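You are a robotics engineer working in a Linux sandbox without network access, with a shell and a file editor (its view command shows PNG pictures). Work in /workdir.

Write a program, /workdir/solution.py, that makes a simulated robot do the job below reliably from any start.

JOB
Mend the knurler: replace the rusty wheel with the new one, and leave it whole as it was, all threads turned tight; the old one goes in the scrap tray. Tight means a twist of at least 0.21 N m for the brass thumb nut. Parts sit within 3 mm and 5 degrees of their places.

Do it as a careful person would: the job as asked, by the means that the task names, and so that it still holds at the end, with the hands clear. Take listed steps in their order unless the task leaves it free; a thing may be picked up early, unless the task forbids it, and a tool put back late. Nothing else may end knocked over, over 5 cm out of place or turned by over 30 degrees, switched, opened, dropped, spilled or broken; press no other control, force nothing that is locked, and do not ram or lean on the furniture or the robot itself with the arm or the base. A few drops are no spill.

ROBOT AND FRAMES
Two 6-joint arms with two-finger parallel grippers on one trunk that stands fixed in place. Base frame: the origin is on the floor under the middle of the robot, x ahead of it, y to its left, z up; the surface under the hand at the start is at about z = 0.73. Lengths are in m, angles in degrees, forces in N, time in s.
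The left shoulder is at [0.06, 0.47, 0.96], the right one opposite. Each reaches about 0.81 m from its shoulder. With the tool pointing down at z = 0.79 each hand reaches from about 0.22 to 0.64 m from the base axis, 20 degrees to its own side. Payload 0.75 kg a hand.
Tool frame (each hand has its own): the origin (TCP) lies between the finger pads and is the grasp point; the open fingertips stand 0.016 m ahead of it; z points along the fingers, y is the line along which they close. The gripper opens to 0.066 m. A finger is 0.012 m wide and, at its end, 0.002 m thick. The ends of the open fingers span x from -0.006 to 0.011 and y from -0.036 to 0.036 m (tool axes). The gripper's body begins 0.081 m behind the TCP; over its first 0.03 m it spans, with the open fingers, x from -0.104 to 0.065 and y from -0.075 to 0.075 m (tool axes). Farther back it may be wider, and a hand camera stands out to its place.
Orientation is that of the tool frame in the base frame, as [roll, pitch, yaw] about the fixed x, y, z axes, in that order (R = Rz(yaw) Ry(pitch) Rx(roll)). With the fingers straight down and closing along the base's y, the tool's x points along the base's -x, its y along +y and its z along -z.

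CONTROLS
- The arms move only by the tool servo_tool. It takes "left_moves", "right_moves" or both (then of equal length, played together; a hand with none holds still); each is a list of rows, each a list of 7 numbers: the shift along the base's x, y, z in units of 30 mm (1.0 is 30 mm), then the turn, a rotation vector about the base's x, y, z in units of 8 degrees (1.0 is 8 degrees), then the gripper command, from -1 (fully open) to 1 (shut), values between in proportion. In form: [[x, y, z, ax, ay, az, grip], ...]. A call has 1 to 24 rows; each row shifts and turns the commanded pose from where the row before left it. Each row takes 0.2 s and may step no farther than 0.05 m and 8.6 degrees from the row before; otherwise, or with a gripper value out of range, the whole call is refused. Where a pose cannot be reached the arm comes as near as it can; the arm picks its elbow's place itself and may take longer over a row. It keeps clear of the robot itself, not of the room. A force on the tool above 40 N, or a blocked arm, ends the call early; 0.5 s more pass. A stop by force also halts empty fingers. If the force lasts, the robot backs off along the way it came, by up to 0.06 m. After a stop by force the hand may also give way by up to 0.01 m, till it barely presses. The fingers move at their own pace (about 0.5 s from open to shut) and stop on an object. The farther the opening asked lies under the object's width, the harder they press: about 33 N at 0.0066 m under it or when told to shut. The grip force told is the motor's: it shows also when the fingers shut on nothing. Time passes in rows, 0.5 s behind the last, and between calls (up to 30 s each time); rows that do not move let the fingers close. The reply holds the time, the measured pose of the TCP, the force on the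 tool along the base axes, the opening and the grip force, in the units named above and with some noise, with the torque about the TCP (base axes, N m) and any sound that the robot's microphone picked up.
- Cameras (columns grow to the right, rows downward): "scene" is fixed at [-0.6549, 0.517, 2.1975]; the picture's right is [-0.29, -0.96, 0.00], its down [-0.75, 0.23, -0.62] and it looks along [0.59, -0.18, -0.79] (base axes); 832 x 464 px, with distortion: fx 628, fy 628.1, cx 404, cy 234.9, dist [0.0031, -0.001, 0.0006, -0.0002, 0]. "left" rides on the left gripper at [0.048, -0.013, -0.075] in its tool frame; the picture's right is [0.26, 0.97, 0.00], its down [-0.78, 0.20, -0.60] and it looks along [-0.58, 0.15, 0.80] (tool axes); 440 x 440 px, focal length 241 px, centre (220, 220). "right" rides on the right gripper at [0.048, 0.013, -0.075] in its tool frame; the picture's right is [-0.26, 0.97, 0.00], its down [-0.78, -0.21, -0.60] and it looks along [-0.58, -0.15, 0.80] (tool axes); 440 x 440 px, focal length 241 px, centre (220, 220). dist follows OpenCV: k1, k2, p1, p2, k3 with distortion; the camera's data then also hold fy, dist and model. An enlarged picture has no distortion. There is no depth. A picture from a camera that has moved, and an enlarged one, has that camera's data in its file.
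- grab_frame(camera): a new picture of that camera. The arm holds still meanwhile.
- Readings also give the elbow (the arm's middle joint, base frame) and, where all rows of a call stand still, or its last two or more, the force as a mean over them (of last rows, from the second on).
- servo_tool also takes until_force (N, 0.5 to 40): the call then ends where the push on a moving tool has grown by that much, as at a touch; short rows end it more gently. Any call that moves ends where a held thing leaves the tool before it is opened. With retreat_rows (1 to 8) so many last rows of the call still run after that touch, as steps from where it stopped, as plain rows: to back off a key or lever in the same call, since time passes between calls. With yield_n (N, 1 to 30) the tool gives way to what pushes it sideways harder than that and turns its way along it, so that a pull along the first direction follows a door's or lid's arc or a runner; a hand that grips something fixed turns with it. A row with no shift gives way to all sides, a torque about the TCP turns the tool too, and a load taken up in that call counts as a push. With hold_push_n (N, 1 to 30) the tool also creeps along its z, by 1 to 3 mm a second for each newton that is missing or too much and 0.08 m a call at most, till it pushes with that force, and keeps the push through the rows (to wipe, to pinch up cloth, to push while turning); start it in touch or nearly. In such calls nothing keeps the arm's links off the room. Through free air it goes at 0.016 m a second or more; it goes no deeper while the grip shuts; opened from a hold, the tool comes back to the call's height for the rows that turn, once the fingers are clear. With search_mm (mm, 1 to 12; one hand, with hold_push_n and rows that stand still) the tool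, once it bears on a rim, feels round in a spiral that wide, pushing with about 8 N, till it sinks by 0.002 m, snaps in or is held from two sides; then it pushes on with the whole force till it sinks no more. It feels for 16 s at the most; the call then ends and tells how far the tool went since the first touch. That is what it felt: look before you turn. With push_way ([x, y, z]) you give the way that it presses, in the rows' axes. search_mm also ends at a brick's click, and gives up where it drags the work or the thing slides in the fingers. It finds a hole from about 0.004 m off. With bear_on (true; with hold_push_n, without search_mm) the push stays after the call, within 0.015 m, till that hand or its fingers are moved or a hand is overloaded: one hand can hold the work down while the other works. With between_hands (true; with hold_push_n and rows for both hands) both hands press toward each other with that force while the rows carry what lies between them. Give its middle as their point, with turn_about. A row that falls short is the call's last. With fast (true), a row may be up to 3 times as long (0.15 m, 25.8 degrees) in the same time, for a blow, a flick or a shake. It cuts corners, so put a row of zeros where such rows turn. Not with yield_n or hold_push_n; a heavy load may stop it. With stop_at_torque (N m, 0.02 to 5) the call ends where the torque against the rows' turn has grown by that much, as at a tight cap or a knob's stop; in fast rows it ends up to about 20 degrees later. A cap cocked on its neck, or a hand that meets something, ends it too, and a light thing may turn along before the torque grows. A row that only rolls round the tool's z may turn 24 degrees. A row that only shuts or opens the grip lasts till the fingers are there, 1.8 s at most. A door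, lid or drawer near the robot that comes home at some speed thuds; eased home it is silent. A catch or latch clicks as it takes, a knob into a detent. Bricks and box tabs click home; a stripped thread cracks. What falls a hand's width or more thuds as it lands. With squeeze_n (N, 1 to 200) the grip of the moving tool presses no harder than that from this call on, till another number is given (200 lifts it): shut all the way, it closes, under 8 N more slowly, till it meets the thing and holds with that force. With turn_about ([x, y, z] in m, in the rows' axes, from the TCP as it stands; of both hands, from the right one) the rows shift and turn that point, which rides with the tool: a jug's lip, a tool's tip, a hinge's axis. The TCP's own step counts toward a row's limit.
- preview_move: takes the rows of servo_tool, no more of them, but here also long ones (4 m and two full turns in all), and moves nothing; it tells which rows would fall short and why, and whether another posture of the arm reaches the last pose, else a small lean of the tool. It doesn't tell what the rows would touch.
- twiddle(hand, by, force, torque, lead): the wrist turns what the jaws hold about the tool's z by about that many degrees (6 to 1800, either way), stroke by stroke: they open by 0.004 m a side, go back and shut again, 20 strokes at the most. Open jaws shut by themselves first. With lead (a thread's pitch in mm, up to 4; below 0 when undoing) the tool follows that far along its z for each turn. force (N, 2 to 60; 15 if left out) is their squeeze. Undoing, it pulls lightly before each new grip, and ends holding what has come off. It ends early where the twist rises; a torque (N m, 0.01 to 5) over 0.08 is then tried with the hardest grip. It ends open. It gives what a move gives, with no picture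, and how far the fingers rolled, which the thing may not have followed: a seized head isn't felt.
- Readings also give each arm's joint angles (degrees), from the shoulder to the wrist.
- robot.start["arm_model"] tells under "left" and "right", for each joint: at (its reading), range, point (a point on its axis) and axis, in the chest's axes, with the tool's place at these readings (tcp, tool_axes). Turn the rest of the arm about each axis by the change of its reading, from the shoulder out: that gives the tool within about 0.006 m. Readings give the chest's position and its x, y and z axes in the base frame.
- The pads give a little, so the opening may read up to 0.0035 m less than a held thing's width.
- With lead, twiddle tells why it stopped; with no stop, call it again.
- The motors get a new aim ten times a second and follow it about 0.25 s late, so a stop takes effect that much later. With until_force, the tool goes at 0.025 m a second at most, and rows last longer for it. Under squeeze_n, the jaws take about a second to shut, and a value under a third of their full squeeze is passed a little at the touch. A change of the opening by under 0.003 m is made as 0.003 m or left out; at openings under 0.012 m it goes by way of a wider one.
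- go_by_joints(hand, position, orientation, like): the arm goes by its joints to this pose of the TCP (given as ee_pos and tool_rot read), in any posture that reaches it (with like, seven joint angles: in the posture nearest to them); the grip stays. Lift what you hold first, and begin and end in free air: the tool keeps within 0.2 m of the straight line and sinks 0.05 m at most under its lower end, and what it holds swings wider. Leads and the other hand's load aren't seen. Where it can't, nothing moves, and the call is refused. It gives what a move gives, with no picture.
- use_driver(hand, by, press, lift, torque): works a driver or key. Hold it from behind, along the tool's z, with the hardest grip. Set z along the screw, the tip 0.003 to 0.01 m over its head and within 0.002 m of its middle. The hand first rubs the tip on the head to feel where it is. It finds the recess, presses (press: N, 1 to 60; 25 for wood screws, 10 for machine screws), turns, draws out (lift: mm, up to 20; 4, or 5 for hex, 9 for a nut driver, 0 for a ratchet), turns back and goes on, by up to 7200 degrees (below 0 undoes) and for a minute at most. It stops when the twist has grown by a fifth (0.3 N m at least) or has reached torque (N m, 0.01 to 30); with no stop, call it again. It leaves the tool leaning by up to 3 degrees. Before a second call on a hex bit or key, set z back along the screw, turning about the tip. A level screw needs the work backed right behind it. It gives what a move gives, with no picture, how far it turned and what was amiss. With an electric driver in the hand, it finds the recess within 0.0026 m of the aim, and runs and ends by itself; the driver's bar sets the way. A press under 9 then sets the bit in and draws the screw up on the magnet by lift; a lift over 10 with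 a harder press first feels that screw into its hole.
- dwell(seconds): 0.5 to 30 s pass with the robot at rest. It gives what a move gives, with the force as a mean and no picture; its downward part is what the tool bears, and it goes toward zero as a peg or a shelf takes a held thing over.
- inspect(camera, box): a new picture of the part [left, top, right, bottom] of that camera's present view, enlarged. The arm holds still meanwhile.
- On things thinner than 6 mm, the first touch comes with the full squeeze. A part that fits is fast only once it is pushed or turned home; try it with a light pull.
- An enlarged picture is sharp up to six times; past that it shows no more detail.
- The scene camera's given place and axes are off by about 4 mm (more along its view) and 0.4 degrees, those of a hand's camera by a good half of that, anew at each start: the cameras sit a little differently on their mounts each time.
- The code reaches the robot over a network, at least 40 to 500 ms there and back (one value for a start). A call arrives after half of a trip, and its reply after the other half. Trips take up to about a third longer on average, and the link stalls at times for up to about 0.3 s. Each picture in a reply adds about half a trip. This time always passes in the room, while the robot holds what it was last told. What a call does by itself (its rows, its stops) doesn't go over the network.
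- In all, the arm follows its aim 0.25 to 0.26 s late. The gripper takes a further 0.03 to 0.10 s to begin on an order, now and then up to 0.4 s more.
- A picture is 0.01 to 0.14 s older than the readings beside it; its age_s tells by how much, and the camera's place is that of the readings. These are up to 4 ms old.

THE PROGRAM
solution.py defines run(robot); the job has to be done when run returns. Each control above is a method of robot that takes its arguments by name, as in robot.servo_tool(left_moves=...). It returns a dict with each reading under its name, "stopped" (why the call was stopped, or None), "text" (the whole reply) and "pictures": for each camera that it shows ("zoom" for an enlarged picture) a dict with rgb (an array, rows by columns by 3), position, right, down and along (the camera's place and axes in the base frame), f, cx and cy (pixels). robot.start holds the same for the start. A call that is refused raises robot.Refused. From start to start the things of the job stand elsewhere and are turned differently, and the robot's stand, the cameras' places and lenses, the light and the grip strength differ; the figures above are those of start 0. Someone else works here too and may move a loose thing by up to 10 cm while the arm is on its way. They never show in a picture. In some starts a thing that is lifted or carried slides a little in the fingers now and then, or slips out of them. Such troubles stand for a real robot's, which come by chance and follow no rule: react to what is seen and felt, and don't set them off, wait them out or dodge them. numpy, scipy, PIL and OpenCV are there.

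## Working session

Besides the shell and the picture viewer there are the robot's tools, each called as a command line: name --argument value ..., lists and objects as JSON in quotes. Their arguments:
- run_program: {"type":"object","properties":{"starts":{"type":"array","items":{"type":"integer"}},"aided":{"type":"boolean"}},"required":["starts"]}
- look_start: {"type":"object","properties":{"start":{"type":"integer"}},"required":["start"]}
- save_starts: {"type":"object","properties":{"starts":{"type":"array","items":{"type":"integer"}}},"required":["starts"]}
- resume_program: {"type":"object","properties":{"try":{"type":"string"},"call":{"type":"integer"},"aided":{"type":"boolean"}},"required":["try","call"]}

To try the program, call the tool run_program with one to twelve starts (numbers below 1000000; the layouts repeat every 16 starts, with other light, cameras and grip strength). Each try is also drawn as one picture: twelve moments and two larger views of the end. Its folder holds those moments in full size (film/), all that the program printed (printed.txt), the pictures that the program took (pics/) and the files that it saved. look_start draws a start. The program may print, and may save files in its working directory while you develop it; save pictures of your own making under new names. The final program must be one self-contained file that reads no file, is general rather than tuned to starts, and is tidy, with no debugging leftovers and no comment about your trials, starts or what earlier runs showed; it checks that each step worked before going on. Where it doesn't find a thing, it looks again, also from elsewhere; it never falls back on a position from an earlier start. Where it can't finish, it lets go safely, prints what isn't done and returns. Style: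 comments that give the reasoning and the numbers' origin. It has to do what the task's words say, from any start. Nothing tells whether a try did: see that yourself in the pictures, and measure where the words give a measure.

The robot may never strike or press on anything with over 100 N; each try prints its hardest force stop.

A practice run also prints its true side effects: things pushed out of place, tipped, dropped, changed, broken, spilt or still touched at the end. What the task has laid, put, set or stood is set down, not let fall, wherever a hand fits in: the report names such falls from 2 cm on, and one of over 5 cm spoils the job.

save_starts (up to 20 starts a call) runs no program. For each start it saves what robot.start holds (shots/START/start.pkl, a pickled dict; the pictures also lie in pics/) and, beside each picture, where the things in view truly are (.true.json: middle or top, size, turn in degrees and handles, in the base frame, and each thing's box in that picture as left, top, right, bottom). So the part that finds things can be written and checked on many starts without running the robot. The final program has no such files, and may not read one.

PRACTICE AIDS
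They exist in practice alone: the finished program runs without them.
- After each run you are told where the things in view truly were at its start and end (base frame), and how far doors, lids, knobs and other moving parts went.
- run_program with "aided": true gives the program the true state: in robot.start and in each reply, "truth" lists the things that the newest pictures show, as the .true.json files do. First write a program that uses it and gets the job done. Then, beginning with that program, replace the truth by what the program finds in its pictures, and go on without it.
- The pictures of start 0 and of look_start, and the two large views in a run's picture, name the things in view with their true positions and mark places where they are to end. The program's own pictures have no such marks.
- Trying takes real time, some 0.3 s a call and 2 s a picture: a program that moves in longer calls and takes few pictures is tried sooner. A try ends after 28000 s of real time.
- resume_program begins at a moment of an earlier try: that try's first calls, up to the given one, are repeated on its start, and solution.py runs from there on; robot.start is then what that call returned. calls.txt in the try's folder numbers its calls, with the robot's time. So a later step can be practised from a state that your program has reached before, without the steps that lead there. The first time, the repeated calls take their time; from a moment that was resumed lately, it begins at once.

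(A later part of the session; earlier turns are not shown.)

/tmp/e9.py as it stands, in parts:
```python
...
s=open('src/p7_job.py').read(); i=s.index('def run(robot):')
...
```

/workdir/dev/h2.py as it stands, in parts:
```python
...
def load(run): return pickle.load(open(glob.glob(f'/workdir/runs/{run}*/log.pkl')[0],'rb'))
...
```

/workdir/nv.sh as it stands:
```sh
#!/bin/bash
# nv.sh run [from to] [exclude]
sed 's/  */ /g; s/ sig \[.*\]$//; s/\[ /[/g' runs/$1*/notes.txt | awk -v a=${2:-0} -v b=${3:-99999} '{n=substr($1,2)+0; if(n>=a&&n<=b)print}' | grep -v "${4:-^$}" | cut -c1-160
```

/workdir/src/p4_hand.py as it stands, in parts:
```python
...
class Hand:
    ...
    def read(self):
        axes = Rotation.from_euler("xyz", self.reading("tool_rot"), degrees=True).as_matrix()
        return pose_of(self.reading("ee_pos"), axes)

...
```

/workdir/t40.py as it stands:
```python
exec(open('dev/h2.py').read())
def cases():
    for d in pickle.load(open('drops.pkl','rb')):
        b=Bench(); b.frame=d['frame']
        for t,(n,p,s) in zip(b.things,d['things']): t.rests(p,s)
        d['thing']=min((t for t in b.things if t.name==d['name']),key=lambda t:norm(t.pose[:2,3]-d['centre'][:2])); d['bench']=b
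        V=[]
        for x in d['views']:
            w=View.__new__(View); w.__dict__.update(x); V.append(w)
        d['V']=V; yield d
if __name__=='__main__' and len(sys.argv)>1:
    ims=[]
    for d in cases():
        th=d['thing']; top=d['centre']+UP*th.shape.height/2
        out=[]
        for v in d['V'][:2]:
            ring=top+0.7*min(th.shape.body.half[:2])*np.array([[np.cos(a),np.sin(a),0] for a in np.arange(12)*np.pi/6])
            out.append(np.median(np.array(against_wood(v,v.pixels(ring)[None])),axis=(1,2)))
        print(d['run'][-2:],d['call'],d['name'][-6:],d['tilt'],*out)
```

```bash
cd /workdir && for s in 81 85 90; do echo "== $s"; sed 's/  */ /g; s/ sig \[.*\]$//; s/\[ /[/g' runs/032_start$s/notes.txt | grep -B16 "did not go down\|something is under" | cut -c1-170; done; echo; grep -h "peck\|lined\|started" runs/032_start*/notes.txt | sed 's/  */ /g; s/\[ /[/g' | head -0
```

```text
== 81
[150] fix left False True 0.5592 86 err [-0.79 5.36 -0.86 0.87 2.06 -1.99]
[151] held the new wheel 0.7121 74 [-1.43 0.13 1.67 -0.25 0.85 0.03]
[154] fix left False True 0.4241 79 err [0.79 5.07 -0.74 1.11 2.11 -1.94]
[154] close [1.57 -0.19 0.12 0.24 0.04 0.05]
[155] fix left False True 0.5971 95 err [0.43 5.1 -0.25 1.24 2.55 -2.35]
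[155] close [-0.54 0.1 0.49 0.13 0.44 -0.42]
[159] lined True [-0.14 0.51 1.84 -0.02 0.09 0.32]
[160] peck [1.49 -2.1 1.73 -0.77 -0.43 -0.04] [0.5, -1.5, 5.4]
[161] press 12 {} None [-1.8, 2.6, 10.6] 0.0462
[161] sink [1.83 -4.65 30.02 -1.38 -0.77 -0.22]
[162] press 12 {'search_mm': 5} None [-0.6, 1.1, 9.3] 0.046
[162] sink [0.53 -3.41 29.73 -2.47 -1.5 -0.27]
[163] press 12 {'search_mm': 5} None [-2.5, -0.1, 6.7] 0.046
[163] sink [0.86 -2.63 28.83 -0.86 -0.1 -0.78]
[164] press 12 {'search_mm': 5} None [-7.1, 5.6, 6.3] 0.046
[164] sink [0.74 -2.48 28.53 -0.98 -0.07 -0.49]
[164] SETBACK the new wheel did not go down its pegs
== 85
[160] fix left False True 0.7644 214 err [-1.35 -2.1 0.86 -0.47 0.58 -0.26]
[161] check the new wheel Wheel 0.9398 100 [0.48 0.07 0.34 0.27 -0.27 -0. ]
[161] leg the bridge left 6.069 lean 0 True take -44.46 put [-0. 0. 51.] -44.62
[164] check the bridge Bridge 0.9371 146 [-15.36 20.43 1.52 0.74 0.18 -0.14]
[170] grip the bridge left 0.0314 [0.44 0. -0.89 0. 1.26 0. ] 33.2
[171] lifted 0.0314 [0.13 0.61 0.24 0.25 0.76 -0.05] [0.6, 0.6, -5.5]
[173] fix left False True 0.742 122 err [-1.52 -1.6 0.15 -0.64 0.52 -0.07]
[174] held the bridge 0.1121 61 [0.63 -0.08 0.87 0.02 2.54 0.13]
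[177] fix left False False 0.1971 43 err [-1.52 -1.6 0.15 -0.64 0.52 -0.07]
[177] close [0. 0. 0. 0. 0. 0.]
[178] lined True [0.05 0.42 2.75 -0.03 -0.14 -0.33]
[179] peck [1.56 0.12 -0.78 -0.3 -0.57 -0.02] [2.2, -0.2, 5.1]
[180] press 12 {} None [-0.3, 1.7, 14.4] 0.0314
[180] sink [3.23 -1.81 12.08 -0.72 -1.13 -0.01]
[181] press 12 {'search_mm': 5} None [3.0, 1.5, 9.0] 0.0314
[181] sink [5.95 -6.85 11.6 -0.43 -0.98 0.89]
[181] SETBACK the bridge did not go down its pegs
== 90
[137] down the bridge [-1.86 1.58 0.15 -0.27 -0.57 0.59]
[140] leg the rusty wheel left 2.836 lean 6 False take -45 put [121.39 -116.78 0. ] -60
[142] fix left False True 0.6462 159 err [-3.99 -0.69 -1.24 0.16 -4.23 -5.42]
[145] grip the rusty wheel left 0.046 [-0.21 0. -1.1 0. -0.26 0. ] 32.7
[146] lifted 0.046 [2. -1.6 7.14 -0.81 -0.86 0. ] [1.1, -0.7, -5.8]
[149] held the rusty wheel 0.5789 54 [0.07 0.09 -0.66 -0.01 -1.14 0. ]
[151] press 4 {} None [-6.5, 9.2, 4.7] 0.046
[151] down the rusty wheel [-0.78 1.83 2.1 0.02 -0.03 0.65]
[154] leg the rusty wheel right 4.594 lean 6 True take 60 put [147.95 37.3 5.01] 75
[159] check the rusty wheel RustyWheel 0.7448 90 [-4.04 -7.89 11.86 0.14 0.14 0.71]
[163] grip the rusty wheel right 0.046 [-1.04 0. -0.62 0. -0.97 0. ] 33.1
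[164] lifted 0.046 [1.74 4. 10.8 1.83 -1.08 0.07] [-0.2, 0.0, -6.6]
[167] check the scrap tray Tray 0.7174 91 [2.98 -1.16 -0.45 0.02 0.04 -0.14]
[168] held the rusty wheel 0.6626 66 [1.12 1.48 3.01 -0.01 -0.64 0. ]
[170] press 4 {} None [-0.9, -1.3, 0.8] 0.046
[170] down the rusty wheel [1.99 8.64 14.61 1.09 -0.96 0.18]
[170] SETBACK something is under the rusty wheel
```

```bash
cd /workdir && cat > t54.py <<'E'
import glob,re,numpy as np,sys
def vec(s): return [np.array([float(x) for x in re.split('[ ,]+',m.strip())]) for m in re.findall(r'\[([-\d\. ,e]+)\]',s)[1:]]
rows=[]
for f in sorted(sum((glob.glob(f'runs/{r}_start*/notes.txt') for r in sys.argv[1:]),[])):
    L=open(f).read().split('\n')
    for i,l in enumerate(L):
        if ' started ' in l and ' peck ' in L[i-1]:
            leg=[x for x in L[:i] if ' leg ' in x][-1]
            a=vec(L[i-2])[0]; p,F=vec(L[i-1]); s,G=vec(l); fail='SETBACK' in L[i+2]
            n=int(re.match(r'\[(\d+)',L[i-2]).group(1))-int(re.match(r'\[(\d+)',L[i-3]).group(1))
            print(f[5:16].strip('/'),leg.split()[5][0],'lean',leg.split()[8][:3],'n',n,L[i-2].split()[2][0],np.round(a[:3],1),'peck',np.round(p[:3],1),'%.1f'%np.hypot(*p[:2]),'Fz',F[2],'st',np.round(s[:3],1),'pull %.2f'%float(L[i+1].split()[3]),'FAIL' if fail else '')
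E
python3 t54.py 029 030 032
```

```text
029_start45 r lean 0 n 6 T [ 0.3 -0.5  4.2] peck [-0.4  2.1 -0.5] 2.1 Fz 9.2 st [-0.2 -1.7  5.5] pull 0.05 
029_start45 r lean 0 n 5 T [-0.1  0.   2.5] peck [ 1.4  0.3 -0.1] 1.4 Fz 5.7 st [0.7 1.3 6. ] pull 0.07 
029_start48 l lean 0 n 2 T [0.  0.4 1.6] peck [ 2.4 -2.8 -0.1] 3.7 Fz 13.9 st [ 0.8 -4.2  7. ] pull 0.95 FAIL
029_start48 l lean 0 n 2 T [-0.2  0.3  1.8] peck [0.3 0.4 0. ] 0.5 Fz 21.1 st [ 1.2 -0.3  5.2] pull 0.38 
029_start48 l lean 0 n 6 T [-0.5  0.3  2. ] peck [ 0.4 -0.1 -0.2] 0.4 Fz 7.9 st [ 0.3 -0.5  6. ] pull 0.11 
029_start72 l lean 0 n 6 T [-0.1 -0.1  2.2] peck [ 0.4 -1.2 -0.7] 1.2 Fz 10.9 st [-0.6  0.4  5.5] pull 0.07 
029_start72 l lean 0 n 8 F [ 0.2 -1.1  4.4] peck [-0.2  0.1 -0.6] 0.3 Fz 9.5 st [-0.2 -0.2  5.6] pull 0.05 
029_start73 r lean 0 n 2 T [0.3 0.4 1.8] peck [-0.5  1.  -1.3] 1.1 Fz 4.0 st [-0.1 -1.1  4.9] pull 0.01 
029_start73 l lean 0 n 2 T [ 0.2 -0.   2.7] peck [-0.1 -1.4 -0. ] 1.4 Fz 7.8 st [-0.7 -0.2  6.2] pull 0.05 
029_start75 r lean 0 n 4 T [ 0.2 -0.   3.3] peck [-0.7  0.7 -0.9] 1.0 Fz 7.5 st [-0.9  0.2  5.4] pull 0.05 
029_start75 l lean 0 n 7 T [0.3 0.4 3.4] peck [-0.3 -0.8 -0.4] 0.8 Fz 10.0 st [-0.6 -1.2  5.7] pull 0.04 
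032_start81 r lean 0 n 3 T [0.1 0.3 3.5] peck [1.4 2.  0.1] 2.5 Fz 8.7 st [2.1 0.3 6.6] pull 0.39 FAIL
032_start81 r lean 0 n 2 T [-0.2 -0.2  2.8] peck [-0.7  1.2 -0.4] 1.4 Fz 8.5 st [-0.5 -0.   5.6] pull 0.02 
032_start81 l lean 0 n 8 F [ 0.6 -0.5  4.5] peck [-0.  -1.  -0.7] 1.1 Fz 9.2 st [-0.5  0.3  5.4] pull 0.03 
032_start82 r lean 0 n 8 F [-0.3 -0.3  0.6] peck [ 0.2 -0.1  0.5] 0.2 Fz 4.2 st [-0.6  1.9  6. ] pull 0.07 
032_start82 l lean 0 n 2 T [-0.2 -0.5  4. ] peck [-0.1 -0.7 -1.4] 0.7 Fz 6.0 st [-1.   0.7  4.8] pull 0.04 
032_start83 r lean 0 n 3 T [-0.3 -0.2  4.3] peck [ 1.6  2.  -0.7] 2.6 Fz 7.2 st [5.  3.2 6. ] pull 0.37 FAIL
032_start83 r lean 0 n 4 T [-0.4 -0.3  3.4] peck [-0.8 -0.6 -1.2] 0.9 Fz 4.3 st [-1.1  0.6  5. ] pull 0.13 
032_start83 r lean 0 n 8 F [0.5 0.4 2.6] peck [-0.1  0.2 -1.4] 0.3 Fz 7.0 st [-0.  -1.6  4.8] pull 0.04 
032_start84 r lean 0 n 5 T [0.2 0.4 4. ] peck [ 0.  -0.5  0.6] 0.5 Fz 9.8 st [-0.6  2.3  6.3] pull 0.01 
032_start84 l lean 3 n 2 T [ 0.5 -0.2  2.6] peck [ 0.9 -1.7  0.5] 1.9 Fz 9.9 st [ 0.7 -0.3  6.3] pull 0.08 
032_start85 l lean 0 n 1 T [-0.3 -0.   2.6] peck [-0.6 -0.4 -1.1] 0.8 Fz 9.8 st [-0.4 -0.6  4.9] pull 0.01 
032_start85 l lean 0 n 6 T [0.5 0.1 3.7] peck [ 2.  -1.4 -0.3] 2.4 Fz 11.4 st [ 1.5 -1.9  6.3] pull 0.28 FAIL
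032_start85 l lean 0 n 8 F [ 0.9 -1.5  3.3] peck [-0.1 -0.7 -0.7] 0.7 Fz 5.8 st [-1.1  0.1  5.2] pull 0.04 
032_start87 r lean 0 n 8 T [-0.3  0.1  1.8] peck [ 0.8 -1.4 -1. ] 1.6 Fz 4.8 st [-0.6  1.3  5.5] pull 0.08 
032_start87 r lean 0 n 1 T [-0.3  0.1  2.8] peck [ 0.6 -0.3 -0.6] 0.7 Fz 7.6 st [ 0.3 -0.3  5.6] pull 0.09 
032_start88 l lean 0 n 8 F [ 0.5 -0.6  2.8] peck [ 0.6  0.2 -0.9] 0.6 Fz 7.5 st [0.2 0.6 5.4] pull 0.05 
032_start88 l lean 0 n 8 F [-0.3  0.6  3.5] peck [ 0.2 -2.2 -1. ] 2.2 Fz 8.3 st [-1.5  1.4  5.2] pull 0.02 
032_start90 l lean 0 n 2 T [0.2 0.3 3.6] peck [-0.7  0.2 -1.5] 0.8 Fz 9.3 st [-1.1  0.2  4.7] pull 0.01 
032_start90 l lean 9 n 4 T [0.1 0.1 2. ] peck [-0.2 -0.7 -0.4] 0.7 Fz 7.2 st [ 1.2 -1.5  6.3] pull 0.05 
032_start92 r lean 0 n 1 T [-0.   0.5  1.8] peck [ 0.4 -0.2 -0.8] 0.5 Fz 5.9 st [0.1 0.1 5. ] pull 0.02 
032_start92 l lean 0 n 8 F [-0.2  1.1  1.8] peck [ 0.2 -0.2 -0.1] 0.3 Fz 9.6 st [ 0.3 -1.4  5.9] pull 0.08 
032_start94 r lean 0 n 8 F [-0.8 -0.3  0.2] peck [2.  0.8 2. ] 2.2 Fz 0.3 st [ 0.9  5.8 10.3] pull 0.94 FAIL
032_start94 r lean 0 n 8 F [-1.2  0.   0.9] peck [-1.  -0.2 -0.3] 1.1 Fz 3.1 st [-1.   0.6  5.3] pull 0.02 
032_start94 l lean 0 n 2 T [-0.5  0.   3. ] peck [-1.2 -1.8 -0.8] 2.2 Fz 7.0 st [-2.4 -0.   5.3] pull 0.07 
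032_start96 l lean 0 n 4 T [-0.1 -0.2  1.9] peck [ 1.  -1.4 -0.7] 1.7 Fz 12.0 st [-0.1 -1.3  5.3] pull 0.15 
032_start96 l lean 0 n 5 T [-0.3  0.2  4.2] peck [-0.3 -0.5  0.5] 0.5 Fz 15.8 st [ 0.4 -0.7  6.4] pull 0.01 
```

```bash
cd /workdir && ./nv.sh 032_start86 | tail -42; ls runs/032_start86 runs/032_start86/pics | head -30; cat t21.py; cat t49.py
```

```text
[123] fix left True False 0.8676 98 err [-0.31 1.66 -0.99 0.24 0.58 -1.92]
[124] check the bridge Bridge 0.0193 18 [-11.31 12.03 -2.74 0.06 -0.02 2.14]
[125] check the bridge Bridge 0.1061 29 [3.7 5.34 0.66 -0.05 0.04 1.06]
[126] check the bridge Bridge 0.08048 41 [1.38 3.51 0.04 0.01 -0.02 -0.29]
[127] check the bridge Bridge 0.1671 117 [0.69 -0.15 1.85 -0.06 -0.13 0.75]
[130] fix right True False 0.84 92 err [-4.89 2.45 -0.5 -0.51 -2.9 -0.01]
[131] check the bridge Bridge 0.02339 25 [-14.88 -10.76 -4.64 -0.06 -0.01 -1.7 ]
[132] check the bridge Bridge 0.02897 11 [-8.58 -7.29 0.86 0.06 -0.01 0.05]
[133] check the bridge Bridge 0.2003 92 [3.92 4.4 -2.17 -0. -0.09 1.53]
[134] check the bridge Bridge 0.08423 28 [-3.21 -5.21 2.29 0.01 -0.01 -0.43]
[135] check the bridge Bridge 0.1222 97 [-2.85 10.15 2.9 0.06 -0.8 1.61]
[136] check the bridge Bridge 0.1579 127 [3.57 5.02 -1.32 -0.27 0.11 0.15]
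[139] fix left True False 0.5217 26 err [-0.31 1.66 -0.99 0.24 0.58 -1.92]
[140] check the bridge Bridge 0 0 [0. -0. 0. -0. 0. 0.]
[141] check the bridge Bridge 0.07248 29 [3.26 3.62 3.49 -0.28 0.04 0.87]
[142] check the bridge Bridge 0.07304 37 [-5.85 5.08 -0.55 -0.05 0.04 -0.8 ]
[143] check the bridge Bridge 0.1305 98 [-3.63 -4.66 -1.46 0.05 0.01 0.74]
[146] fix right True False 0.4127 8 err [-4.89 2.45 -0.5 -0.51 -2.9 -0.01]
[147] check the bridge Bridge 0 0 [0. -0. 0. -0. 0. 0.]
[148] check the bridge Bridge 0.07678 32 [5.4 -3.22 0.3 0.02 0. -0.41]
[149] check the bridge Bridge 0.1184 53 [-3.86 -4.06 -0.26 0.15 0.02 -0.64]
[150] check the bridge Bridge 0.2111 105 [-2.79 -1.53 -1.43 0.01 -0.23 -0.11]
[150] GAVE UP the bridge was not found Traceback (most recent call last):
 File "solution.py", line 1731, in run
 job.mend()
 ~~~~~~~~^^
 File "solution.py", line 1711, in mend
 self.to_do[0][1]()
 ~~~~~~~~~~~~~~~~^^
 File "solution.py", line 1703, in <lambda>
 ("lift off the bridge", lambda: self.persist(self.set_aside, bench.bridge)),
 ~~~~~~~~~~~~^^^^^^^^^^^^^^^^^^^^^^^^^^^^^^
 File "solution.py", line 1654, in persist
 self.recover(thing)
 ~~~~~~~~~~~~^^^^^^^
 File "solution.py", line 1669, in recover
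 self.search(thing, (0.0, 14 * MM, thing.seat[2]))
 ~~~~~~~~~~~^^^^^^^^^^^^^^^^^^^^^^^^^^^^^^^^^^^^^^
 File "solution.py", line 1321, in search
 raise Trouble(f"{thing.name} was not found")
<run_path>.Trouble: the bridge was not found
[152] real 385 s cpu 44 clock [265.3]
runs/032_start86:
calls.txt
film
film.png
log.pkl
notes.txt
pics
printed.txt
solution.py

runs/032_start86/pics:
000_left.json
000_left.png
000_right.json
000_right.png
000_scene.json
000_scene.png
005_left.json
005_left.png
006_zoom.json
006_zoom.png
007_zoom.json
007_zoom.png
008_left.json
008_left.png
010_left.json
010_left.png
011_zoom.json
011_zoom.png
012_zoom.json
exec(open('dev/h2.py').read())
run=sys.argv[1]; calls=[int(c) for c in sys.argv[4:]]
job,V=replay(run,max(calls)+1)
ims=[]
for c in calls:
    v=V[c]; b=v.bench
    kn=Knurler([(s,carry(inverse(b.frame),p[:3,3])) for n,s,p,se,h in v.things if se])
    loose=[(s,p) for n,s,p,se,h in v.things if not se]
    ims.append(overlay(v,[(kn,b.frame)]+loose,float(sys.argv[3]),loose))
save(ims,int(sys.argv[2]))
exec(open('t40.py').read().split("if __name__")[0])
for i,d in enumerate(cases()):
    th=d['thing']; v=d['V'][0]; b=d['bench']; s=th.shape; top=d['centre']+UP*s.height/2
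    ring=top+0.7*min(s.body.half[:2])*np.array([[np.cos(a),np.sin(a),0] for a in np.arange(12)*np.pi/6])
    out=[]
    for base in (0,14*MM):
        P=list(likely_places(v,s,base)); out.append([int(norm(p[:2,3]-top[:2])/MM) for p in P])
    print(i,d['name'][-6:],d['tilt'],np.median(np.array(against_wood(v,v.pixels(ring)[None])),axis=(1,2)),out)
```

```bash
cd /workdir && ./nv.sh 032_start86 60 100; ls runs/032_start86/pics | grep -v json | tr '\n' ' '; cat pk.py; cat t40.py; cat dev/h2.py
```

```text
[61] regrip [-0.87 2.03 -2.61 -0.13 -0.05 1.76] [0.43 0.13 -1.41 -0.58 -0.35 1.36]
[63] stroke 0.0289 160.8
[64] regrip [0.23 -0.37 -1.2 -0.63 -0.43 1.06] [0.23 -0.37 -1.2 -0.63 -0.43 1.06]
[66] stroke 0.0289 159.9
[67] regrip [0.33 -1.37 -0.99 -0.74 -0.24 0.96] [0.33 -1.37 -0.99 -0.74 -0.24 0.96]
[69] stroke 0.0281 159.8
[70] regrip [-1.27 -0.77 -0.88 -0.58 0.01 0.76] [-1.27 -0.77 -0.88 -0.58 0.01 0.76]
[72] stroke 0.0289 160.3
[73] regrip [0.13 -0.57 -0.27 -0.61 -0.21 0.96] [0.13 -0.57 -0.27 -0.61 -0.21 0.96]
[75] stroke 0.0287 159.8
[76] regrip [-0.37 -0.17 0.94 -0.41 -0.1 0.66] [-0.37 -0.17 0.94 -0.41 -0.1 0.66]
[78] stroke 0.0283 160.5
[79] pull 12.77 0.4464 [1.3, -1.8, -3.4] 0.0283
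[79] leg a thumb nut left 0.02753 lean 0.1137 True take None put [-125.43 -85.86 0. ] -60
[83] held a thumb nut 0.7419 49 [-0.24 0.07 -0.24 -0.04 -0.22 -0. ]
[85] press 4 {} None [-1.1, 2.4, 5.5] 0.0283
[85] down a thumb nut [-1.88 2.08 0.18 0.55 0.23 -0.42]
[88] leg the bridge right 7.183 lean 0 True take -90.12 put [154.08 144.74 0. ] -90.12
[91] fix right False True 0.7579 441 err [-1.91 0.97 -1.97 -1. -2.2 0.83]
[96] grip the bridge right 0.0317 [-0.61 0. -0.67 -0. 0.03 0. ] 33
[97] SETBACK the right hand was stopped: stopped in row 7 (right hand): the held thing left the tool; the commanded pose is now the measured one
000_left.png 000_right.png 000_scene.png 005_left.png 006_zoom.png 007_zoom.png 008_left.png 010_left.png 011_zoom.png 012_zoom.png 016_right.png 017_zoom.png 018_zoom.png 019_right.png 020_zoom.png 023_zoom.png 061_right.png 062_zoom.png 072_zoom.png 105_left.png 106_zoom.png 116_zoom.png 127_right.png 128_zoom.png 129_zoom.png 130_zoom.png 131_zoom.png 134_right.png 135_zoom.png 136_zoom.png 137_zoom.png 138_zoom.png 140_right.png 141_zoom.png 142_zoom.png 143_zoom.png 144_zoom.png 146_zoom.png 147_zoom.png 148_zoom.png 151_left.png 152_zoom.png 153_zoom.png 154_zoom.png 155_zoom.png 159_right.png 160_zoom.png 161_zoom.png 162_zoom.png 163_zoom.png 164_zoom.png 165_zoom.png 169_left.png 170_zoom.png 171_zoom.png 172_zoom.png 173_zoom.png 177_right.png 178_zoom.png 179_zoom.png 180_zoom.png 181_zoom.png import sys; exec(open('/workdir/dev/h2.py').read())
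# pk.py run cols scale call...
log=load(sys.argv[1])[1]; ims=[]
for c in sys.argv[4:]:
    im=rgb_of(list(log[int(c)-1][2]['pictures'].values())[0]); im=cv2.resize(im,None,fx=float(sys.argv[3]),fy=float(sys.argv[3]),interpolation=cv2.INTER_AREA if float(sys.argv[3])<1 else cv2.INTER_CUBIC)
    cv2.putText(im,c,(3,14),0,.5,(255,255,0),1); ims.append(im)
save(ims,int(sys.argv[2]))
exec(open('dev/h2.py').read())
def cases():
    for d in pickle.load(open('drops.pkl','rb')):
        b=Bench(); b.frame=d['frame']
        for t,(n,p,s) in zip(b.things,d['things']): t.rests(p,s)
        d['thing']=min((t for t in b.things if t.name==d['name']),key=lambda t:norm(t.pose[:2,3]-d['centre'][:2])); d['bench']=b
        V=[]
        for x in d['views']:
            w=View.__new__(View); w.__dict__.update(x); V.append(w)
        d['V']=V; yield d
if __name__=='__main__' and len(sys.argv)>1:
    ims=[]
    for d in cases():
        th=d['thing']; top=d['centre']+UP*th.shape.height/2
        out=[]
        for v in d['V'][:2]:
            ring=top+0.7*min(th.shape.body.half[:2])*np.array([[np.cos(a),np.sin(a),0] for a in np.arange(12)*np.pi/6])
            out.append(np.median(np.array(against_wood(v,v.pixels(ring)[None])),axis=(1,2)))
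        print(d['run'][-2:],d['call'],d['name'][-6:],d['tilt'],*out)
import pickle,sys,json,glob,re,time,numpy as np,cv2
from PIL import Image
exec(''.join(open(f).read() for f in sorted(glob.glob(__import__('os').environ.get('SRC','/workdir/src')+'/p*.py'))))
np.set_printoptions(precision=2,suppress=True,linewidth=220)
def mmdeg(v): return np.r_[v[:3]/MM,v[3:]/DEG]
QUIET=[False]; CALL=[0]
def note(*a):
    if not QUIET[0]: print('[%d]'%CALL[0],*[('%.4g'%x if isinstance(x,float) else x) for x in a])
class End(Exception): pass
def load(run): return pickle.load(open(glob.glob(f'/workdir/runs/{run}*/log.pkl')[0],'rb'))
def rgb_of(p): return cv2.imdecode(p['png'],1)
class Replay:
    replay=True
    class Refused(Exception): pass
    def __init__(s,run,upto=None):
        s.start,s.log=load(run); s.i=0; s.upto=upto or len(s.log)
    def __getattr__(s,n):
        def f(**k):
            if s.i>=s.upto: raise End('end')
            m,kk,r=s.log[s.i]; s.i+=1; CALL[0]=s.i
            if m!=n: raise End(f'call {s.i}: asked {n}, logged {m}')
            if 'refused' in r: raise s.Refused(r['refused'])
            return {**r,'pictures':{a:{**p,'rgb':rgb_of(p)} for a,p in r.get('pictures',{}).items()}}
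        return f
def replay(run,upto=None,quiet=True):
    """returns job, {call: view}; each view has .items (shapes with poses) as known right after it was taken"""
    V={}; old=Hand.look; job=Job(Replay(run,upto)); QUIET[0]=quiet
    def look(self,*a,**k):
        v=old(self,*a,**k); v.tool=self.pose; v.bench=copy.copy(job.bench); v.things=[(t.name,t.shape,t.pose,t.seated,t.hand is not None) for t in job.bench.things if t.place is not None]; v.camera=self.camera; V[CALL[0]]=v; return v
    Hand.look=look
    try: job.mend()
    except (End,Trouble,Setback) as e: print('replay ended:',repr(e),CALL[0])
    finally: Hand.look=old; QUIET[0]=False
    return job,V
def overlay(view,items,sc=2,blockers=()):
    im=cv2.resize(view.rgb.clip(0,255).astype(np.uint8),None,fx=sc,fy=sc,interpolation=cv2.INTER_CUBIC)
    for shape,pose in items:
        for e,p,px,n in visible_edges(view,shape,pose,blockers):
            for q in px: cv2.circle(im,tuple(int(v) for v in q*sc),1,(255,0,255),-1)
    return im
def save(ims,cols,path='/workdir/pics/m.png'):
    h=max(i.shape[0] for i in ims); w=max(i.shape[1] for i in ims); M=np.zeros((h*((len(ims)+cols-1)//cols),w*cols,3),np.uint8)
    for k,i in enumerate(ims): M[k//cols*h:k//cols*h+i.shape[0],k%cols*w:k%cols*w+i.shape[1]]=i
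    Image.fromarray(M).save(path)
def flat(view,pose,r,n=500):
    a=np.linspace(-r,r,n); X,Y=np.meshgrid(a,-a); return view.colours(view.pixels(carry(pose,np.stack([X,Y,0*X],-1)))).clip(0,255).astype(np.uint8)
def radial(view,pose,rs,a0=0,a1=360):
    A,Rr=np.meshgrid(np.radians(np.linspace(a0,a1,180)),rs); return tone(view.colours(view.pixels(carry(pose,np.stack([Rr*np.cos(A),Rr*np.sin(A),0*A],-1)))))
def load_views(f):
    out={}
    for k,d in pickle.load(open(f,'rb')).items():
        w=View.__new__(View); w.__dict__.update(d); out[k]=w
    return out
def ground(bench):
    im=np.zeros((*bench.ground.shape,3),np.uint8); im[bench.ground==1]=(150,110,70); im[bench.ground==-1]=(200,200,255)
    for shape,pose in bench.all_but():
        for so in shape.solids:
            i,j=cells_of(carry(pose,rim_of(so))); cv2.polylines(im,[cv2.convexHull(np.column_stack([j,i]).astype(np.int32))],True,(0,255,0))
    return im[::-1,::-1].copy()
def scatter(panels,cols=3,W=480,H=360):
    ims=[]
    for title,x,y,*c in panels:
        x,y=np.array(x,float),np.array(y,float); im=np.full((H,W,3),255,np.uint8)
        fx=lambda v:int(45+(v-x.min())/(np.ptp(x)+1e-9)*(W-55)); fy=lambda v:int(H-25-(v-y.min())/(np.ptp(y)+1e-9)*(H-50))
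        for v in np.linspace(x.min(),x.max(),6): cv2.line(im,(fx(v),20),(fx(v),H-20),(225,)*3); cv2.putText(im,'%.3g'%v,(fx(v)-18,H-6),0,0.4,(0,0,0))
        for v in np.linspace(y.min(),y.max(),6): cv2.line(im,(40,fy(v)),(W,fy(v)),(225,)*3); cv2.putText(im,'%.3g'%v,(0,fy(v)+4),0,0.4,(0,0,0))
        for k,(a,b) in enumerate(zip(x,y)): cv2.circle(im,(fx(a),fy(b)),2,[(0,0,220),(220,0,0),(0,160,0),(200,120,0)][int(c[0][k])%4] if c else (0,0,220),-1)
        cv2.putText(im,title,(60,14),0,0.5,(0,0,0)); ims.append(im)
    save(ims,cols)
class FakeHand:
    def __init__(s,v): s.camera=v['camera']; s.side=v['side']; s.error=np.zeros(6)
    def learn(s,view): s.error=gap(view.pose@inverse(s.camera),view.read)
def case(d):
    v=View.__new__(View); v.__dict__.update(d['view']); v.rgb=v.rgb.astype(np.float32); v.hand=FakeHand(d['view']); b=Bench(); b.frame=d['frame']
    for t,(n,p,se,held) in zip(b.things,d['things']):
        if p is not None: t.rests(p,se)
    for t in b.nuts:
        if t.seated: t.seat=carry(inverse(b.frame),t.pose[:3,3])
    return v,b
def cases(*runs): return [d for r in runs for d in pickle.load(open(f'/workdir/dev/cases_{r}.pkl','rb'))]
```

```bash
cd /workdir && ./nv.sh 032_start86 97 122 | cut -c1-120; python3 - <<'E'
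exec(open('/workdir/dev/h2.py').read())
log=load('032_start86')[1]
print([(i+1,l[0][:4]) for i,l in enumerate(log) if 96<i<125 and l[2].get('pictures')])
E
python3 pk.py 032_start86 3 1 101 103 104 107 108 113
```

```text
[97] SETBACK the right hand was stopped: stopped in row 7 (right hand): the held thing left the tool; the commanded pose
[101] fix right True True 0.8657 131 err [-4.89 2.45 -0.5 -0.51 -2.9 -0.01]
[102] check the bridge Bridge 0.0374 24 [-11.77 -0.21 -4.97 0.04 0.02 -1.16]
[103] check the bridge Bridge 0.0327 32 [7.25 0.68 0.41 0. 0.06 1.29]
[104] check the bridge Bridge 0.06583 31 [-2. 2.47 -0.96 -0.01 -0.06 -0.3 ]
[105] check the bridge Bridge 0.1235 119 [-0.19 -3.35 0.87 -0.03 -0.02 0.63]
[107] fix right True False 0.8036 77 err [-4.89 2.45 -0.5 -0.51 -2.9 -0.01]
[108] check the bridge Bridge 0.02512 19 [-2.95 -0.98 -1.93 -0.01 -0.01 -0.18]
[109] check the bridge Bridge 0.1297 39 [1.12 2.54 1.09 0.05 -0.03 1.27]
[110] check the bridge Bridge 0.05709 28 [1.56 -2.12 3.67 0.02 0.07 0.76]
[111] check the bridge Bridge 0.1306 115 [0.89 3.69 1.5 -0.09 0.03 0.65]
[113] fix right True False 0.7445 134 err [-4.89 2.45 -0.5 -0.51 -2.9 -0.01]
[114] check the bridge Bridge 0.02747 14 [-16.83 -11.06 -4.27 0.05 -0.03 -0.03]
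[115] check the bridge Bridge 0.08051 110 [0.27 9.03 -0.89 0.02 -0.19 0.59]
[116] check the bridge Bridge 0.09266 173 [9.41 -10.86 -0.93 0.26 0.41 -2.94]
[117] check the bridge Bridge 0.09846 136 [1.8 -4.86 -0.5 -0.19 -0.68 -0.4 ]
[118] check the bridge Bridge 0.06484 176 [13.92 3.93 -5.4 -0.18 1.77 -3.39]
[119] check the bridge Bridge 0.1114 113 [2.23 5.73 -4.55 0.05 -0.34 0.61]
[120] check the bridge Bridge 0.08595 54 [-6.52 -3.22 6.11 -0.38 -0.89 -0.73]
[(101, 'grab'), (102, 'insp'), (103, 'insp'), (104, 'insp'), (105, 'insp'), (107, 'grab'), (108, 'insp'), (109, 'insp'), (110, 'insp'), (111, 'insp'), (113, 'grab'), (114, 'insp'), (115, 'insp'), (116, 'insp'), (117, 'insp'), (118, 'insp'), (119, 'insp'), (120, 'insp'), (123, 'grab'), (124, 'insp'), (125, 'insp')]
```

View /workdir/pics/m.png

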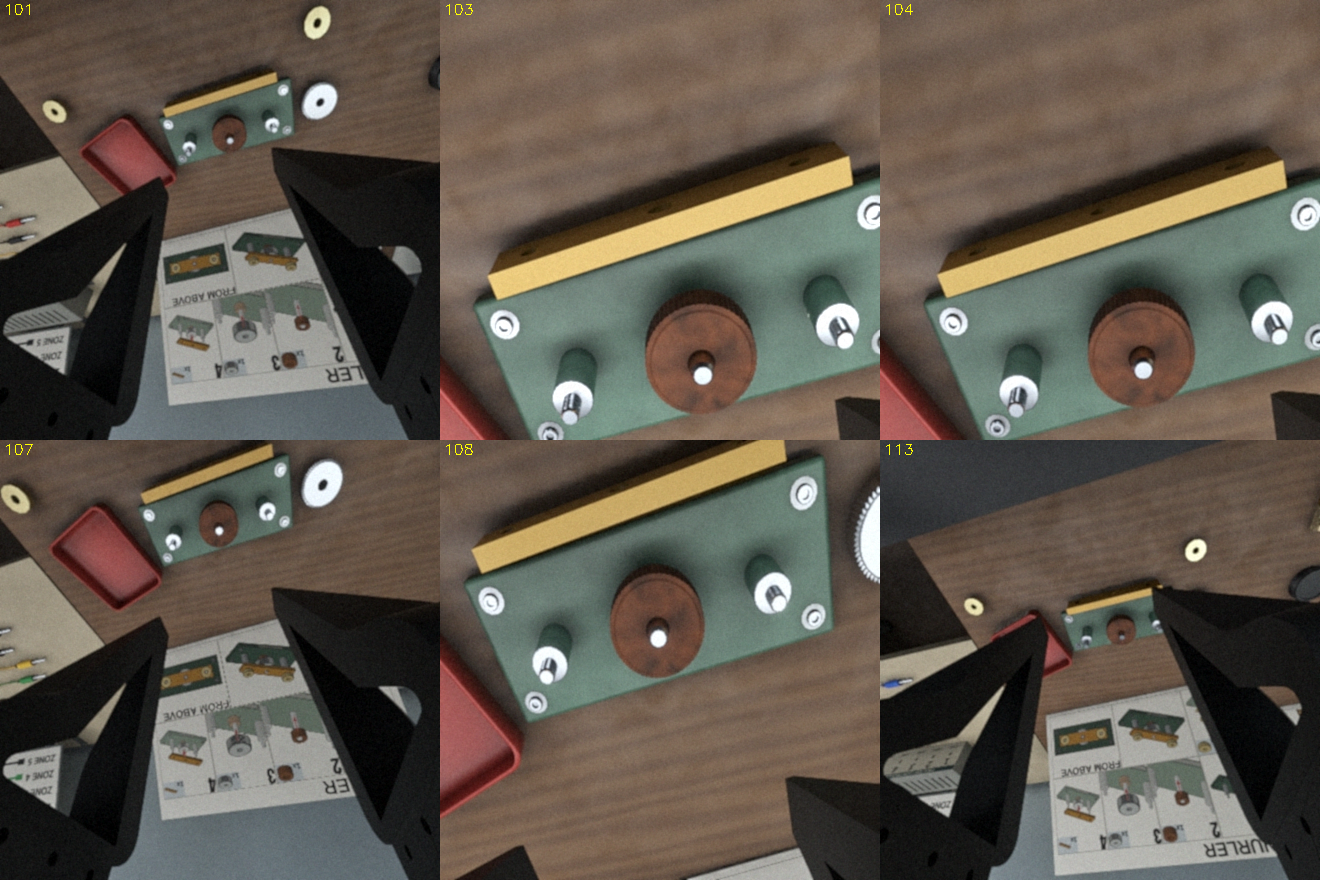

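```bash
cd /workdir && grep -h " DROP " runs/*/notes.txt | awk '{t=$9+0; k=(t<4)?"flat":(t<45?"lean":(t<135?"EDGE":"flip")); c[$3" was"($5<4?"0":"X")" "k]++} END{for(x in c)print x,c[x]}' | sort; grep -H " DROP " runs/*/notes.txt | awk '$9+0>44 && $9+0<135' | cut -c1-150; python3 t49.py; cat t46.py; cat dev/ed.py; cat dev/flip.py
```

```text
bridge was0 EDGE 1
bridge was0 flat 10
bridge was0 lean 1
nut was0 flat 10
nut was0 flip 6
nut wasX flip 13
wheel was0 flat 4
wheel was0 flip 4
wheel was0 lean 1
wheel wasX flat 3
wheel wasX flip 2
runs/026_start66/notes.txt:[242] DROP bridge was 0 w 32 tilt 90 foot 0 at [ -3. -62.  16.] yaw -99
0 bridge 16 [-0.01 -0.4   0.4 ] [[5], [8]]
1  wheel 20 [-0.17  0.13  0.44] [[7], [2]]
2  wheel 163 [-0.16  0.14  0.92] [[6], [3]]
3 bridge 90 [ 0.06 -0.35 -0.42] [[11], [4]]
4 mb nut 180 [-0.22  0.17 -0.23] [[104, 349, 354], [94, 327, 332]]
5 mb nut 180 [-0.21  0.05  1.02] [[97, 0, 166], [91, 6, 162]]
6 mb nut 144 [-0.11 -0.11 -0.06] [[127, 106, 2], [119, 102, 259]]
7  wheel 180 [-0.26  0.2   1.  ] [[5, 263, 420], [2, 246, 394]]
8 mb nut 180 [-0.2  -0.    0.86] [[91, 1, 316], [87, 3, 295]]
9  wheel 0 [-0.23  0.19  1.05] [[2, 362, 309], [1, 339, 282]]
10  wheel 180 [-0.23  0.19  1.09] [[2, 364, 314], [1, 340, 291]]
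11  wheel 0 [-0.23  0.19  1.01] [[4, 370, 319], [1, 346, 290]]
12 mb nut 180 [-0.14 -0.02  0.43] [[7, 82, 95], [10, 71, 86]]
13 mb nut 180 [-0.18  0.06  0.62] [[7, 213, 73], [11, 63, 75]]
14 mb nut 180 [-0.19 -0.04  0.91] [[3, 185, 465], [7, 174, 304]]
15 mb nut 180 [-0.1  -0.   -0.07] [[9, 214, 61], [10, 200, 54]]
16 mb nut 180 [-0.11 -0.1   0.87] [[1, 221, 66], [5, 208, 403]]
17 mb nut 180 [-0.12 -0.1   0.87] [[1, 216, 177], [5, 202, 166]]
18 mb nut 180 [-0.19 -0.08  0.98] [[171, 3, 243], [162, 1, 223]]
19 mb nut 180 [-0.16 -0.09  0.96] [[0, 192, 553], [5, 182, 553]]
20  wheel 180 [-0.22  0.19  1.11] [[1, 426, 365], [5, 398, 341]]
21 mb nut 180 [-0.16 -0.08  0.95] [[183, 2, 265], [172, 3, 244]]
22 mb nut 180 [-0.14 -0.09  0.96] [[1, 191, 573], [5, 182, 573]]
23 mb nut 180 [-0.17 -0.06  0.99] [[1, 192, 213], [4, 180, 197]]
24 mb nut 180 [-0.13 -0.09  0.86] [[2, 195, 587], [5, 184, 585]]
25  wheel 180 [-0.19  0.17  0.58] [[13, 503, 529], [11, 471, 493]]
26 mb nut 180 [-0.15 -0.09  0.94] [[1, 601, 197], [5, 599, 185]]
27 mb nut 180 [-0.16 -0.09  0.96] [[1, 591, 284], [5, 589, 180]]
28  wheel 180 [-0.19  0.17  0.58] [[13, 477, 437], [11, 446, 564]]
29 mb nut 180 [-0.16 -0.1   0.95] [[2, 597, 201], [5, 597, 188]]
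exec(open('t44.py').read().split("if __name__")[0])
QUIET[0]=True; S=[0]
def note(*a): S[0]=a[3]
for name,v,b,th,guess,doubt,good,centre in allcases(sys.argv[1].split(',') if sys.argv[1]!='-' else (),len(sys.argv)>2):
    if th is b.tray: continue
    b.close_up=lambda *a:v; bl=b.all_but(th); dd=spread(8,4,.7,6) if doubt is None else doubt
    one=[fit([v],s,guess,dd,slide(v,s,guess,15*MM,bl),None,bl,3*MM).share for s in th.forms]
    new=b.check(None,th,guess,dd)
    ref=centre if centre is not None else carry(guess,UP*th.shape.height/2)
    print(name.replace('_start',':'),th.name[-6:],good,new,'C' if doubt is not None else '-',' '.join('%.2f'%f for f in one),*((type(th.shape).__name__,"%.2f"%S[0],'t%.0f'%(tilt_of(th.pose)/DEG),np.round((carry(th.pose,UP*th.shape.height/2)-ref)/MM).astype(int)) if new else ()),flush=True)
def sub(f,a,b):
    f={'1':'src/p1_geo.py','2':'src/p2_edges.py','3':'src/p3_shapes.py','4':'src/p4_hand.py','5':'src/p5_bench.py','6':'src/p6_plan.py','7':'src/p7_job.py'}.get(str(f),f)
    s=open(f).read(); assert s.count(a)==1,(f,a,s.count(a)); open(f,'w').write(s.replace(a,b))
def between(f,a,b,new):
    f={'1':'src/p1_geo.py','2':'src/p2_edges.py','3':'src/p3_shapes.py','4':'src/p4_hand.py','5':'src/p5_bench.py','6':'src/p6_plan.py','7':'src/p7_job.py'}.get(str(f),f)
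    s=open(f).read(); assert s.count(a)==1,(f,a,s.count(a)); i=s.index(a); j=s.index(b,i+len(a)); open(f,'w').write(s[:i]+new+s[j:])

# ---- experiment: turn a nut over and back
def run(robot):
    job=Job(robot); b=job.bench
    try:
        job.prepare(); nut=b.nuts[0]
        job.persist(job.take_off,nut)
        nut.forms.reverse(); OfferedNut.rim=10*MM
        job.persist(job.turn_over,nut)
        nut.forms.reverse(); nut.shape=nut.forms[0]; OfferedNut.rim=16*MM; note('REVERSED')
        job.persist(job.screw_on,nut)
    except (Setback,Trouble,robot.Refused) as e:
        note('GAVE UP',e); print(e)
    job.withdraw()
```

```bash
cd /workdir && head -5 runs/032_start86/calls.txt | cut -c1-150; sed -n 92,104p runs/032_start86/calls.txt | cut -c1-150; wc -l runs/032_start86/calls.txt; grep -n "start66" -r runs/026_start66/notes.txt | head -2; sed -n 238,246p runs/026_start66/calls.txt | cut -c1-120
```

```text
1 2.0 s go_by_joints
2 3.7 s go_by_joints
3 5.9 s servo_tool
4 6.0 s grab_frame
5 6.2 s inspect
92 188.0 s servo_tool
93 189.0 s servo_tool
94 190.1 s servo_tool
95 191.1 s servo_tool
96 192.3 s servo_tool
97 194.9 s servo_tool
98 196.2 s servo_tool
99 197.0 s go_by_joints
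100 200.1 s servo_tool
101 200.2 s grab_frame
102 200.6 s inspect
103 202.2 s inspect
104 203.6 s inspect
152 runs/032_start86/calls.txt
238 455.1 s servo_tool
239 458.2 s servo_tool
240 460.6 s servo_tool
241 461.7 s go_by_joints
242 464.1 s dwell
243 467.4 s servo_tool
244 467.8 s grab_frame
245 469.7 s servo_tool
246 470.8 s servo_tool
```

```bash
cd /workdir && cat > t55.py <<'E'
import glob,re,numpy as np,sys
def vec(s): return [np.array([float(x) for x in re.split('[ ,]+',m.strip())]) for m in re.findall(r'\[([-\d\. ,e]+)\]',s)[1:]]
out=[]
for f in sorted(sum((glob.glob(f'runs/{r}_start*/notes.txt') for r in sys.argv[1:]),[])):
    L=open(f).read().split('\n')
    for i,l in enumerate(L):
        if ' peck ' in l and ' press ' in L[i+1]:
            leg=[x for x in L[:i] if ' leg ' in x][-1]
            p,F=vec(l); k=i+1; s=[]
            while ' press ' in L[k] or ' sink ' in L[k]:
                if ' sink ' in L[k]: s.append(int(vec(L[k])[0][2]))
                k+=1
            out.append(('bridge' if 'bridge' in leg else 'wheel',round(np.hypot(*p[:2]),1),round(p[2],1),round(p[5],1),F[2],s,f[5:16],'FAIL' if 'SETBACK' in L[k] else ''))
for o in sorted(out): print(*o)
E
python3 t55.py 029 032
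```

```text
bridge 0.2 -0.8 0.1 4.2 [0] 032_start88 
bridge 0.2 -0.4 0.2 5.4 [16, 0] 032_start84 
bridge 0.3 -4.3 0.2 0.7 [0] 029_start75 
bridge 0.3 0.2 0.0 2.8 [0] 032_start94 
bridge 0.4 -5.4 -0.0 0.7 [0] 032_start81 
bridge 0.4 -3.5 -0.1 1.5 [0] 032_start82 
bridge 0.6 -2.8 -0.1 1.0 [0] 032_start85 
bridge 0.8 -6.0 -0.0 0.5 [0] 032_start92 
bridge 0.9 -1.6 -0.2 0.1 [0] 029_start73 
bridge 0.9 0.5 0.2 8.8 [16, 0] 029_start72 
bridge 1.0 -4.6 -0.0 1.1 [-1] 032_start96 
bridge 1.0 -0.6 -0.4 15.8 [15, -2] 029_start48 
bridge 1.4 -6.1 0.2 0.3 [0] 032_start83 
bridge 1.6 -0.8 -0.0 5.1 [12, 11] 032_start85 FAIL
bridge 1.7 0.3 0.0 7.7 [16, 0] 032_start90 
bridge 2.3 -0.0 -0.1 7.7 [16, 0] 032_start87 
bridge 2.3 0.3 0.1 3.8 [16, 0] 029_start45 
wheel 0.1 -3.1 -0.2 -0.4 [0] 029_start45 
wheel 0.2 -5.7 -0.1 -1.3 [0] 032_start83 
wheel 0.2 -5.7 0.1 -0.1 [0] 029_start75 
wheel 0.3 -4.6 -0.1 -0.7 [-1] 029_start48 
wheel 0.4 -2.0 -0.2 0.7 [0] 032_start94 
wheel 0.6 -3.4 -0.1 -0.2 [0] 032_start92 
wheel 0.7 -2.9 -0.4 0.0 [-1] 032_start96 
wheel 0.7 -2.8 -0.1 1.4 [0] 032_start88 
wheel 0.7 -1.4 -0.2 -0.5 [0] 029_start72 
wheel 0.8 -6.0 -0.1 -2.4 [0] 032_start84 
wheel 0.8 -1.6 -0.1 0.7 [0] 029_start73 
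wheel 0.9 -1.5 -0.0 2.3 [0] 032_start82 
wheel 1.0 -3.0 -0.2 -0.7 [1] 032_start81 
wheel 1.0 -1.8 0.1 -0.5 [0] 032_start87 
wheel 1.1 -0.9 -0.2 -0.6 [1] 032_start90 
wheel 2.1 -0.4 -0.1 3.2 [0] 032_start85 
wheel 2.6 1.7 -0.0 5.4 [30, 29, 28, 28] 032_start81 FAIL
```

```bash
cd /workdir && ./nv.sh 032_start85 181 215 | cut -c1-140; grep -h " held " runs/03[02]_start*/notes.txt runs/029*/notes.txt | awk '{for(i=1;i<=NF;i++) if($i ~ /^0\.[0-9]+$/){print int($i*10)/10; break}}' | sort | uniq -c; SRC=old/src_032 python3 t21.py 032_start85 3 1 173 174 177
```

```text
[181] press 12 {'search_mm': 5} None [3.0, 1.5, 9.0] 0.0314
[181] sink [5.95 -6.85 11.6 -0.43 -0.98 0.89]
[181] SETBACK the bridge did not go down its pegs
[183] leg the bridge left 0.0788 lean 1.264 True take None put [-103.08 -92.05 0. ] -44.62
[187] held the bridge 2.119e-27 82 [1.5 -0.02 0.55 0.05 6.24 0.3 ]
[189] press 4 {} None [-1.6, 0.9, 4.8] 0.0314
[189] down the bridge [0.9 -0.02 3.04 -0.44 0. 0.26]
[192] leg the bridge left 6.073 lean 0 True take -44.36 put [-0. 0. 51.] -44.62
[194] check the bridge Bridge 0.8933 187 [-25.53 24.7 0.29 0.24 -0.01 0.02]
[202] grip the bridge left 0.0317 [1.67 0. 1.14 0. 0.34 0. ] 33.2
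[203] lifted 0.0317 [-0.17 -0.41 -0.05 -0.07 -0.24 -0.16] [-0.2, -0.4, -4.7]
[205] fix left False True 0.6711 115 err [-1.36 -1.76 0.52 -0.76 0.58 -0.11]
[206] held the bridge 0.8686 168 [0.55 -0. 0.32 -0.19 -0.32 0.12]
[209] fix left False False 0.3936 49 err [-1.36 -1.76 0.52 -0.76 0.58 -0.11]
[209] close [0. 0. 0. 0. 0. 0.]
      1 0.1
      1 0.2
      3 0.3
      8 0.4
      7 0.5
     28 0.6
     45 0.7
     53 0.8
      9 0.9
replay ended: End('end') 178
```

View /workdir/pics/m.png

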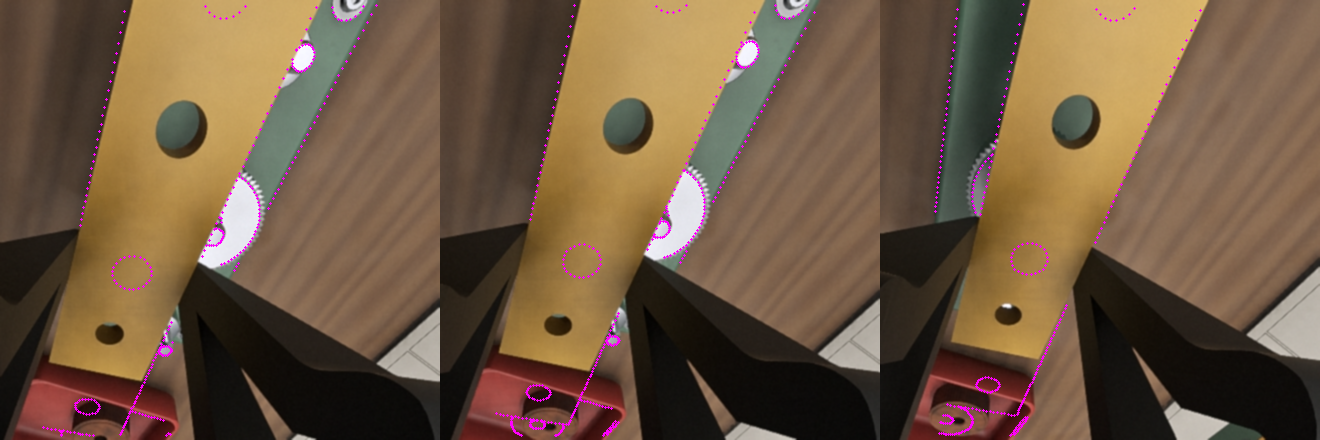

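```bash
cd /workdir && grep -H " held " runs/02[3-9]_start*/notes.txt runs/03*/notes.txt | sed 's/  */ /g; s/ sig.*//; s/\[ /[/g; s/runs.//; s/.notes.txt//' | awk '{for(i=2;i<=NF;i++) if($i ~ /^[0-9]/){ if($i+0<0.42) print; break}}'; grep -h " held " runs/02[3-9]_start*/notes.txt runs/03*/notes.txt | wc -l
```

```text
024_start18:[312] held a thumb nut 0.3541 31 [0.27 0.01 -0.11 0.03 2.22 -0. ]
025_start37:[83] held a thumb nut 0.3896 30 [1.43 -0.16 -1.18 -0.09 -1.96 -0.01]
025_start39:[106] held a thumb nut 0.4172 31 [1.89 -0.15 -0.58 0.18 -0.33 0.01]
025_start39:[146] held the rusty wheel 0.4119 48 [3.62 -0.24 -1.56 -0. -1.75 -0.02]
025_start39:[277] held a thumb nut 0.3703 27 [-0.64 -0.17 -1.77 0.06 -0.19 -0. ]
025_start39:[290] held a thumb nut 0.4194 30 [0.14 -0.02 -0.07 -0.01 0.11 -0. ]
025_start39:[307] held a thumb nut 0.393 29 [0.16 -0. -0.05 -0.01 0.17 -0. ]
025_start39:[324] held a thumb nut 0.3036 23 [-0.33 0.32 -1.69 0.09 -3.87 0.01]
025_start39:[338] held a thumb nut 0.3807 23 [-0.1 0.15 -0.3 0.05 -0.87 0.01]
025_start39:[350] held a thumb nut 0.3446 22 [0.11 0.06 -0.18 0.03 -0.29 0. ]
025_start39:[362] held a thumb nut 0.2374 17 [0.99 0.28 -1.48 0.07 -2.31 0.01]
025_start48:[46] held a thumb nut 0.3196 26 [0.28 -0.19 -1.42 -0.08 -2.81 -0. ]
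029_start48:[45] held a thumb nut 0.3061 22 [1.48 -0.05 0.39 0.02 1.08 0. ]
029_start48:[80] held a thumb nut 0.3007 23 [0.52 -0.25 -1.14 -0.1 -1.78 -0. ]
029_start48:[188] held a thumb nut 0.3404 25 [0.45 -0.15 -1.18 -0.06 -1.68 0. ]
031_start71:[85] held a thumb nut 0.2256 20 [4.36 0.54 -1.81 0.02 -0.59 0. ]
032_start81:[170] held the new wheel 0.2166 30 [-1.1 -0.01 0.2 -0.03 3.08 0. ]
032_start85:[174] held the bridge 0.1121 61 [0.63 -0.08 0.87 0.02 2.54 0.13]
032_start85:[187] held the bridge 2.119e-27 82 [1.5 -0.02 0.55 0.05 6.24 0.3 ]
373
```

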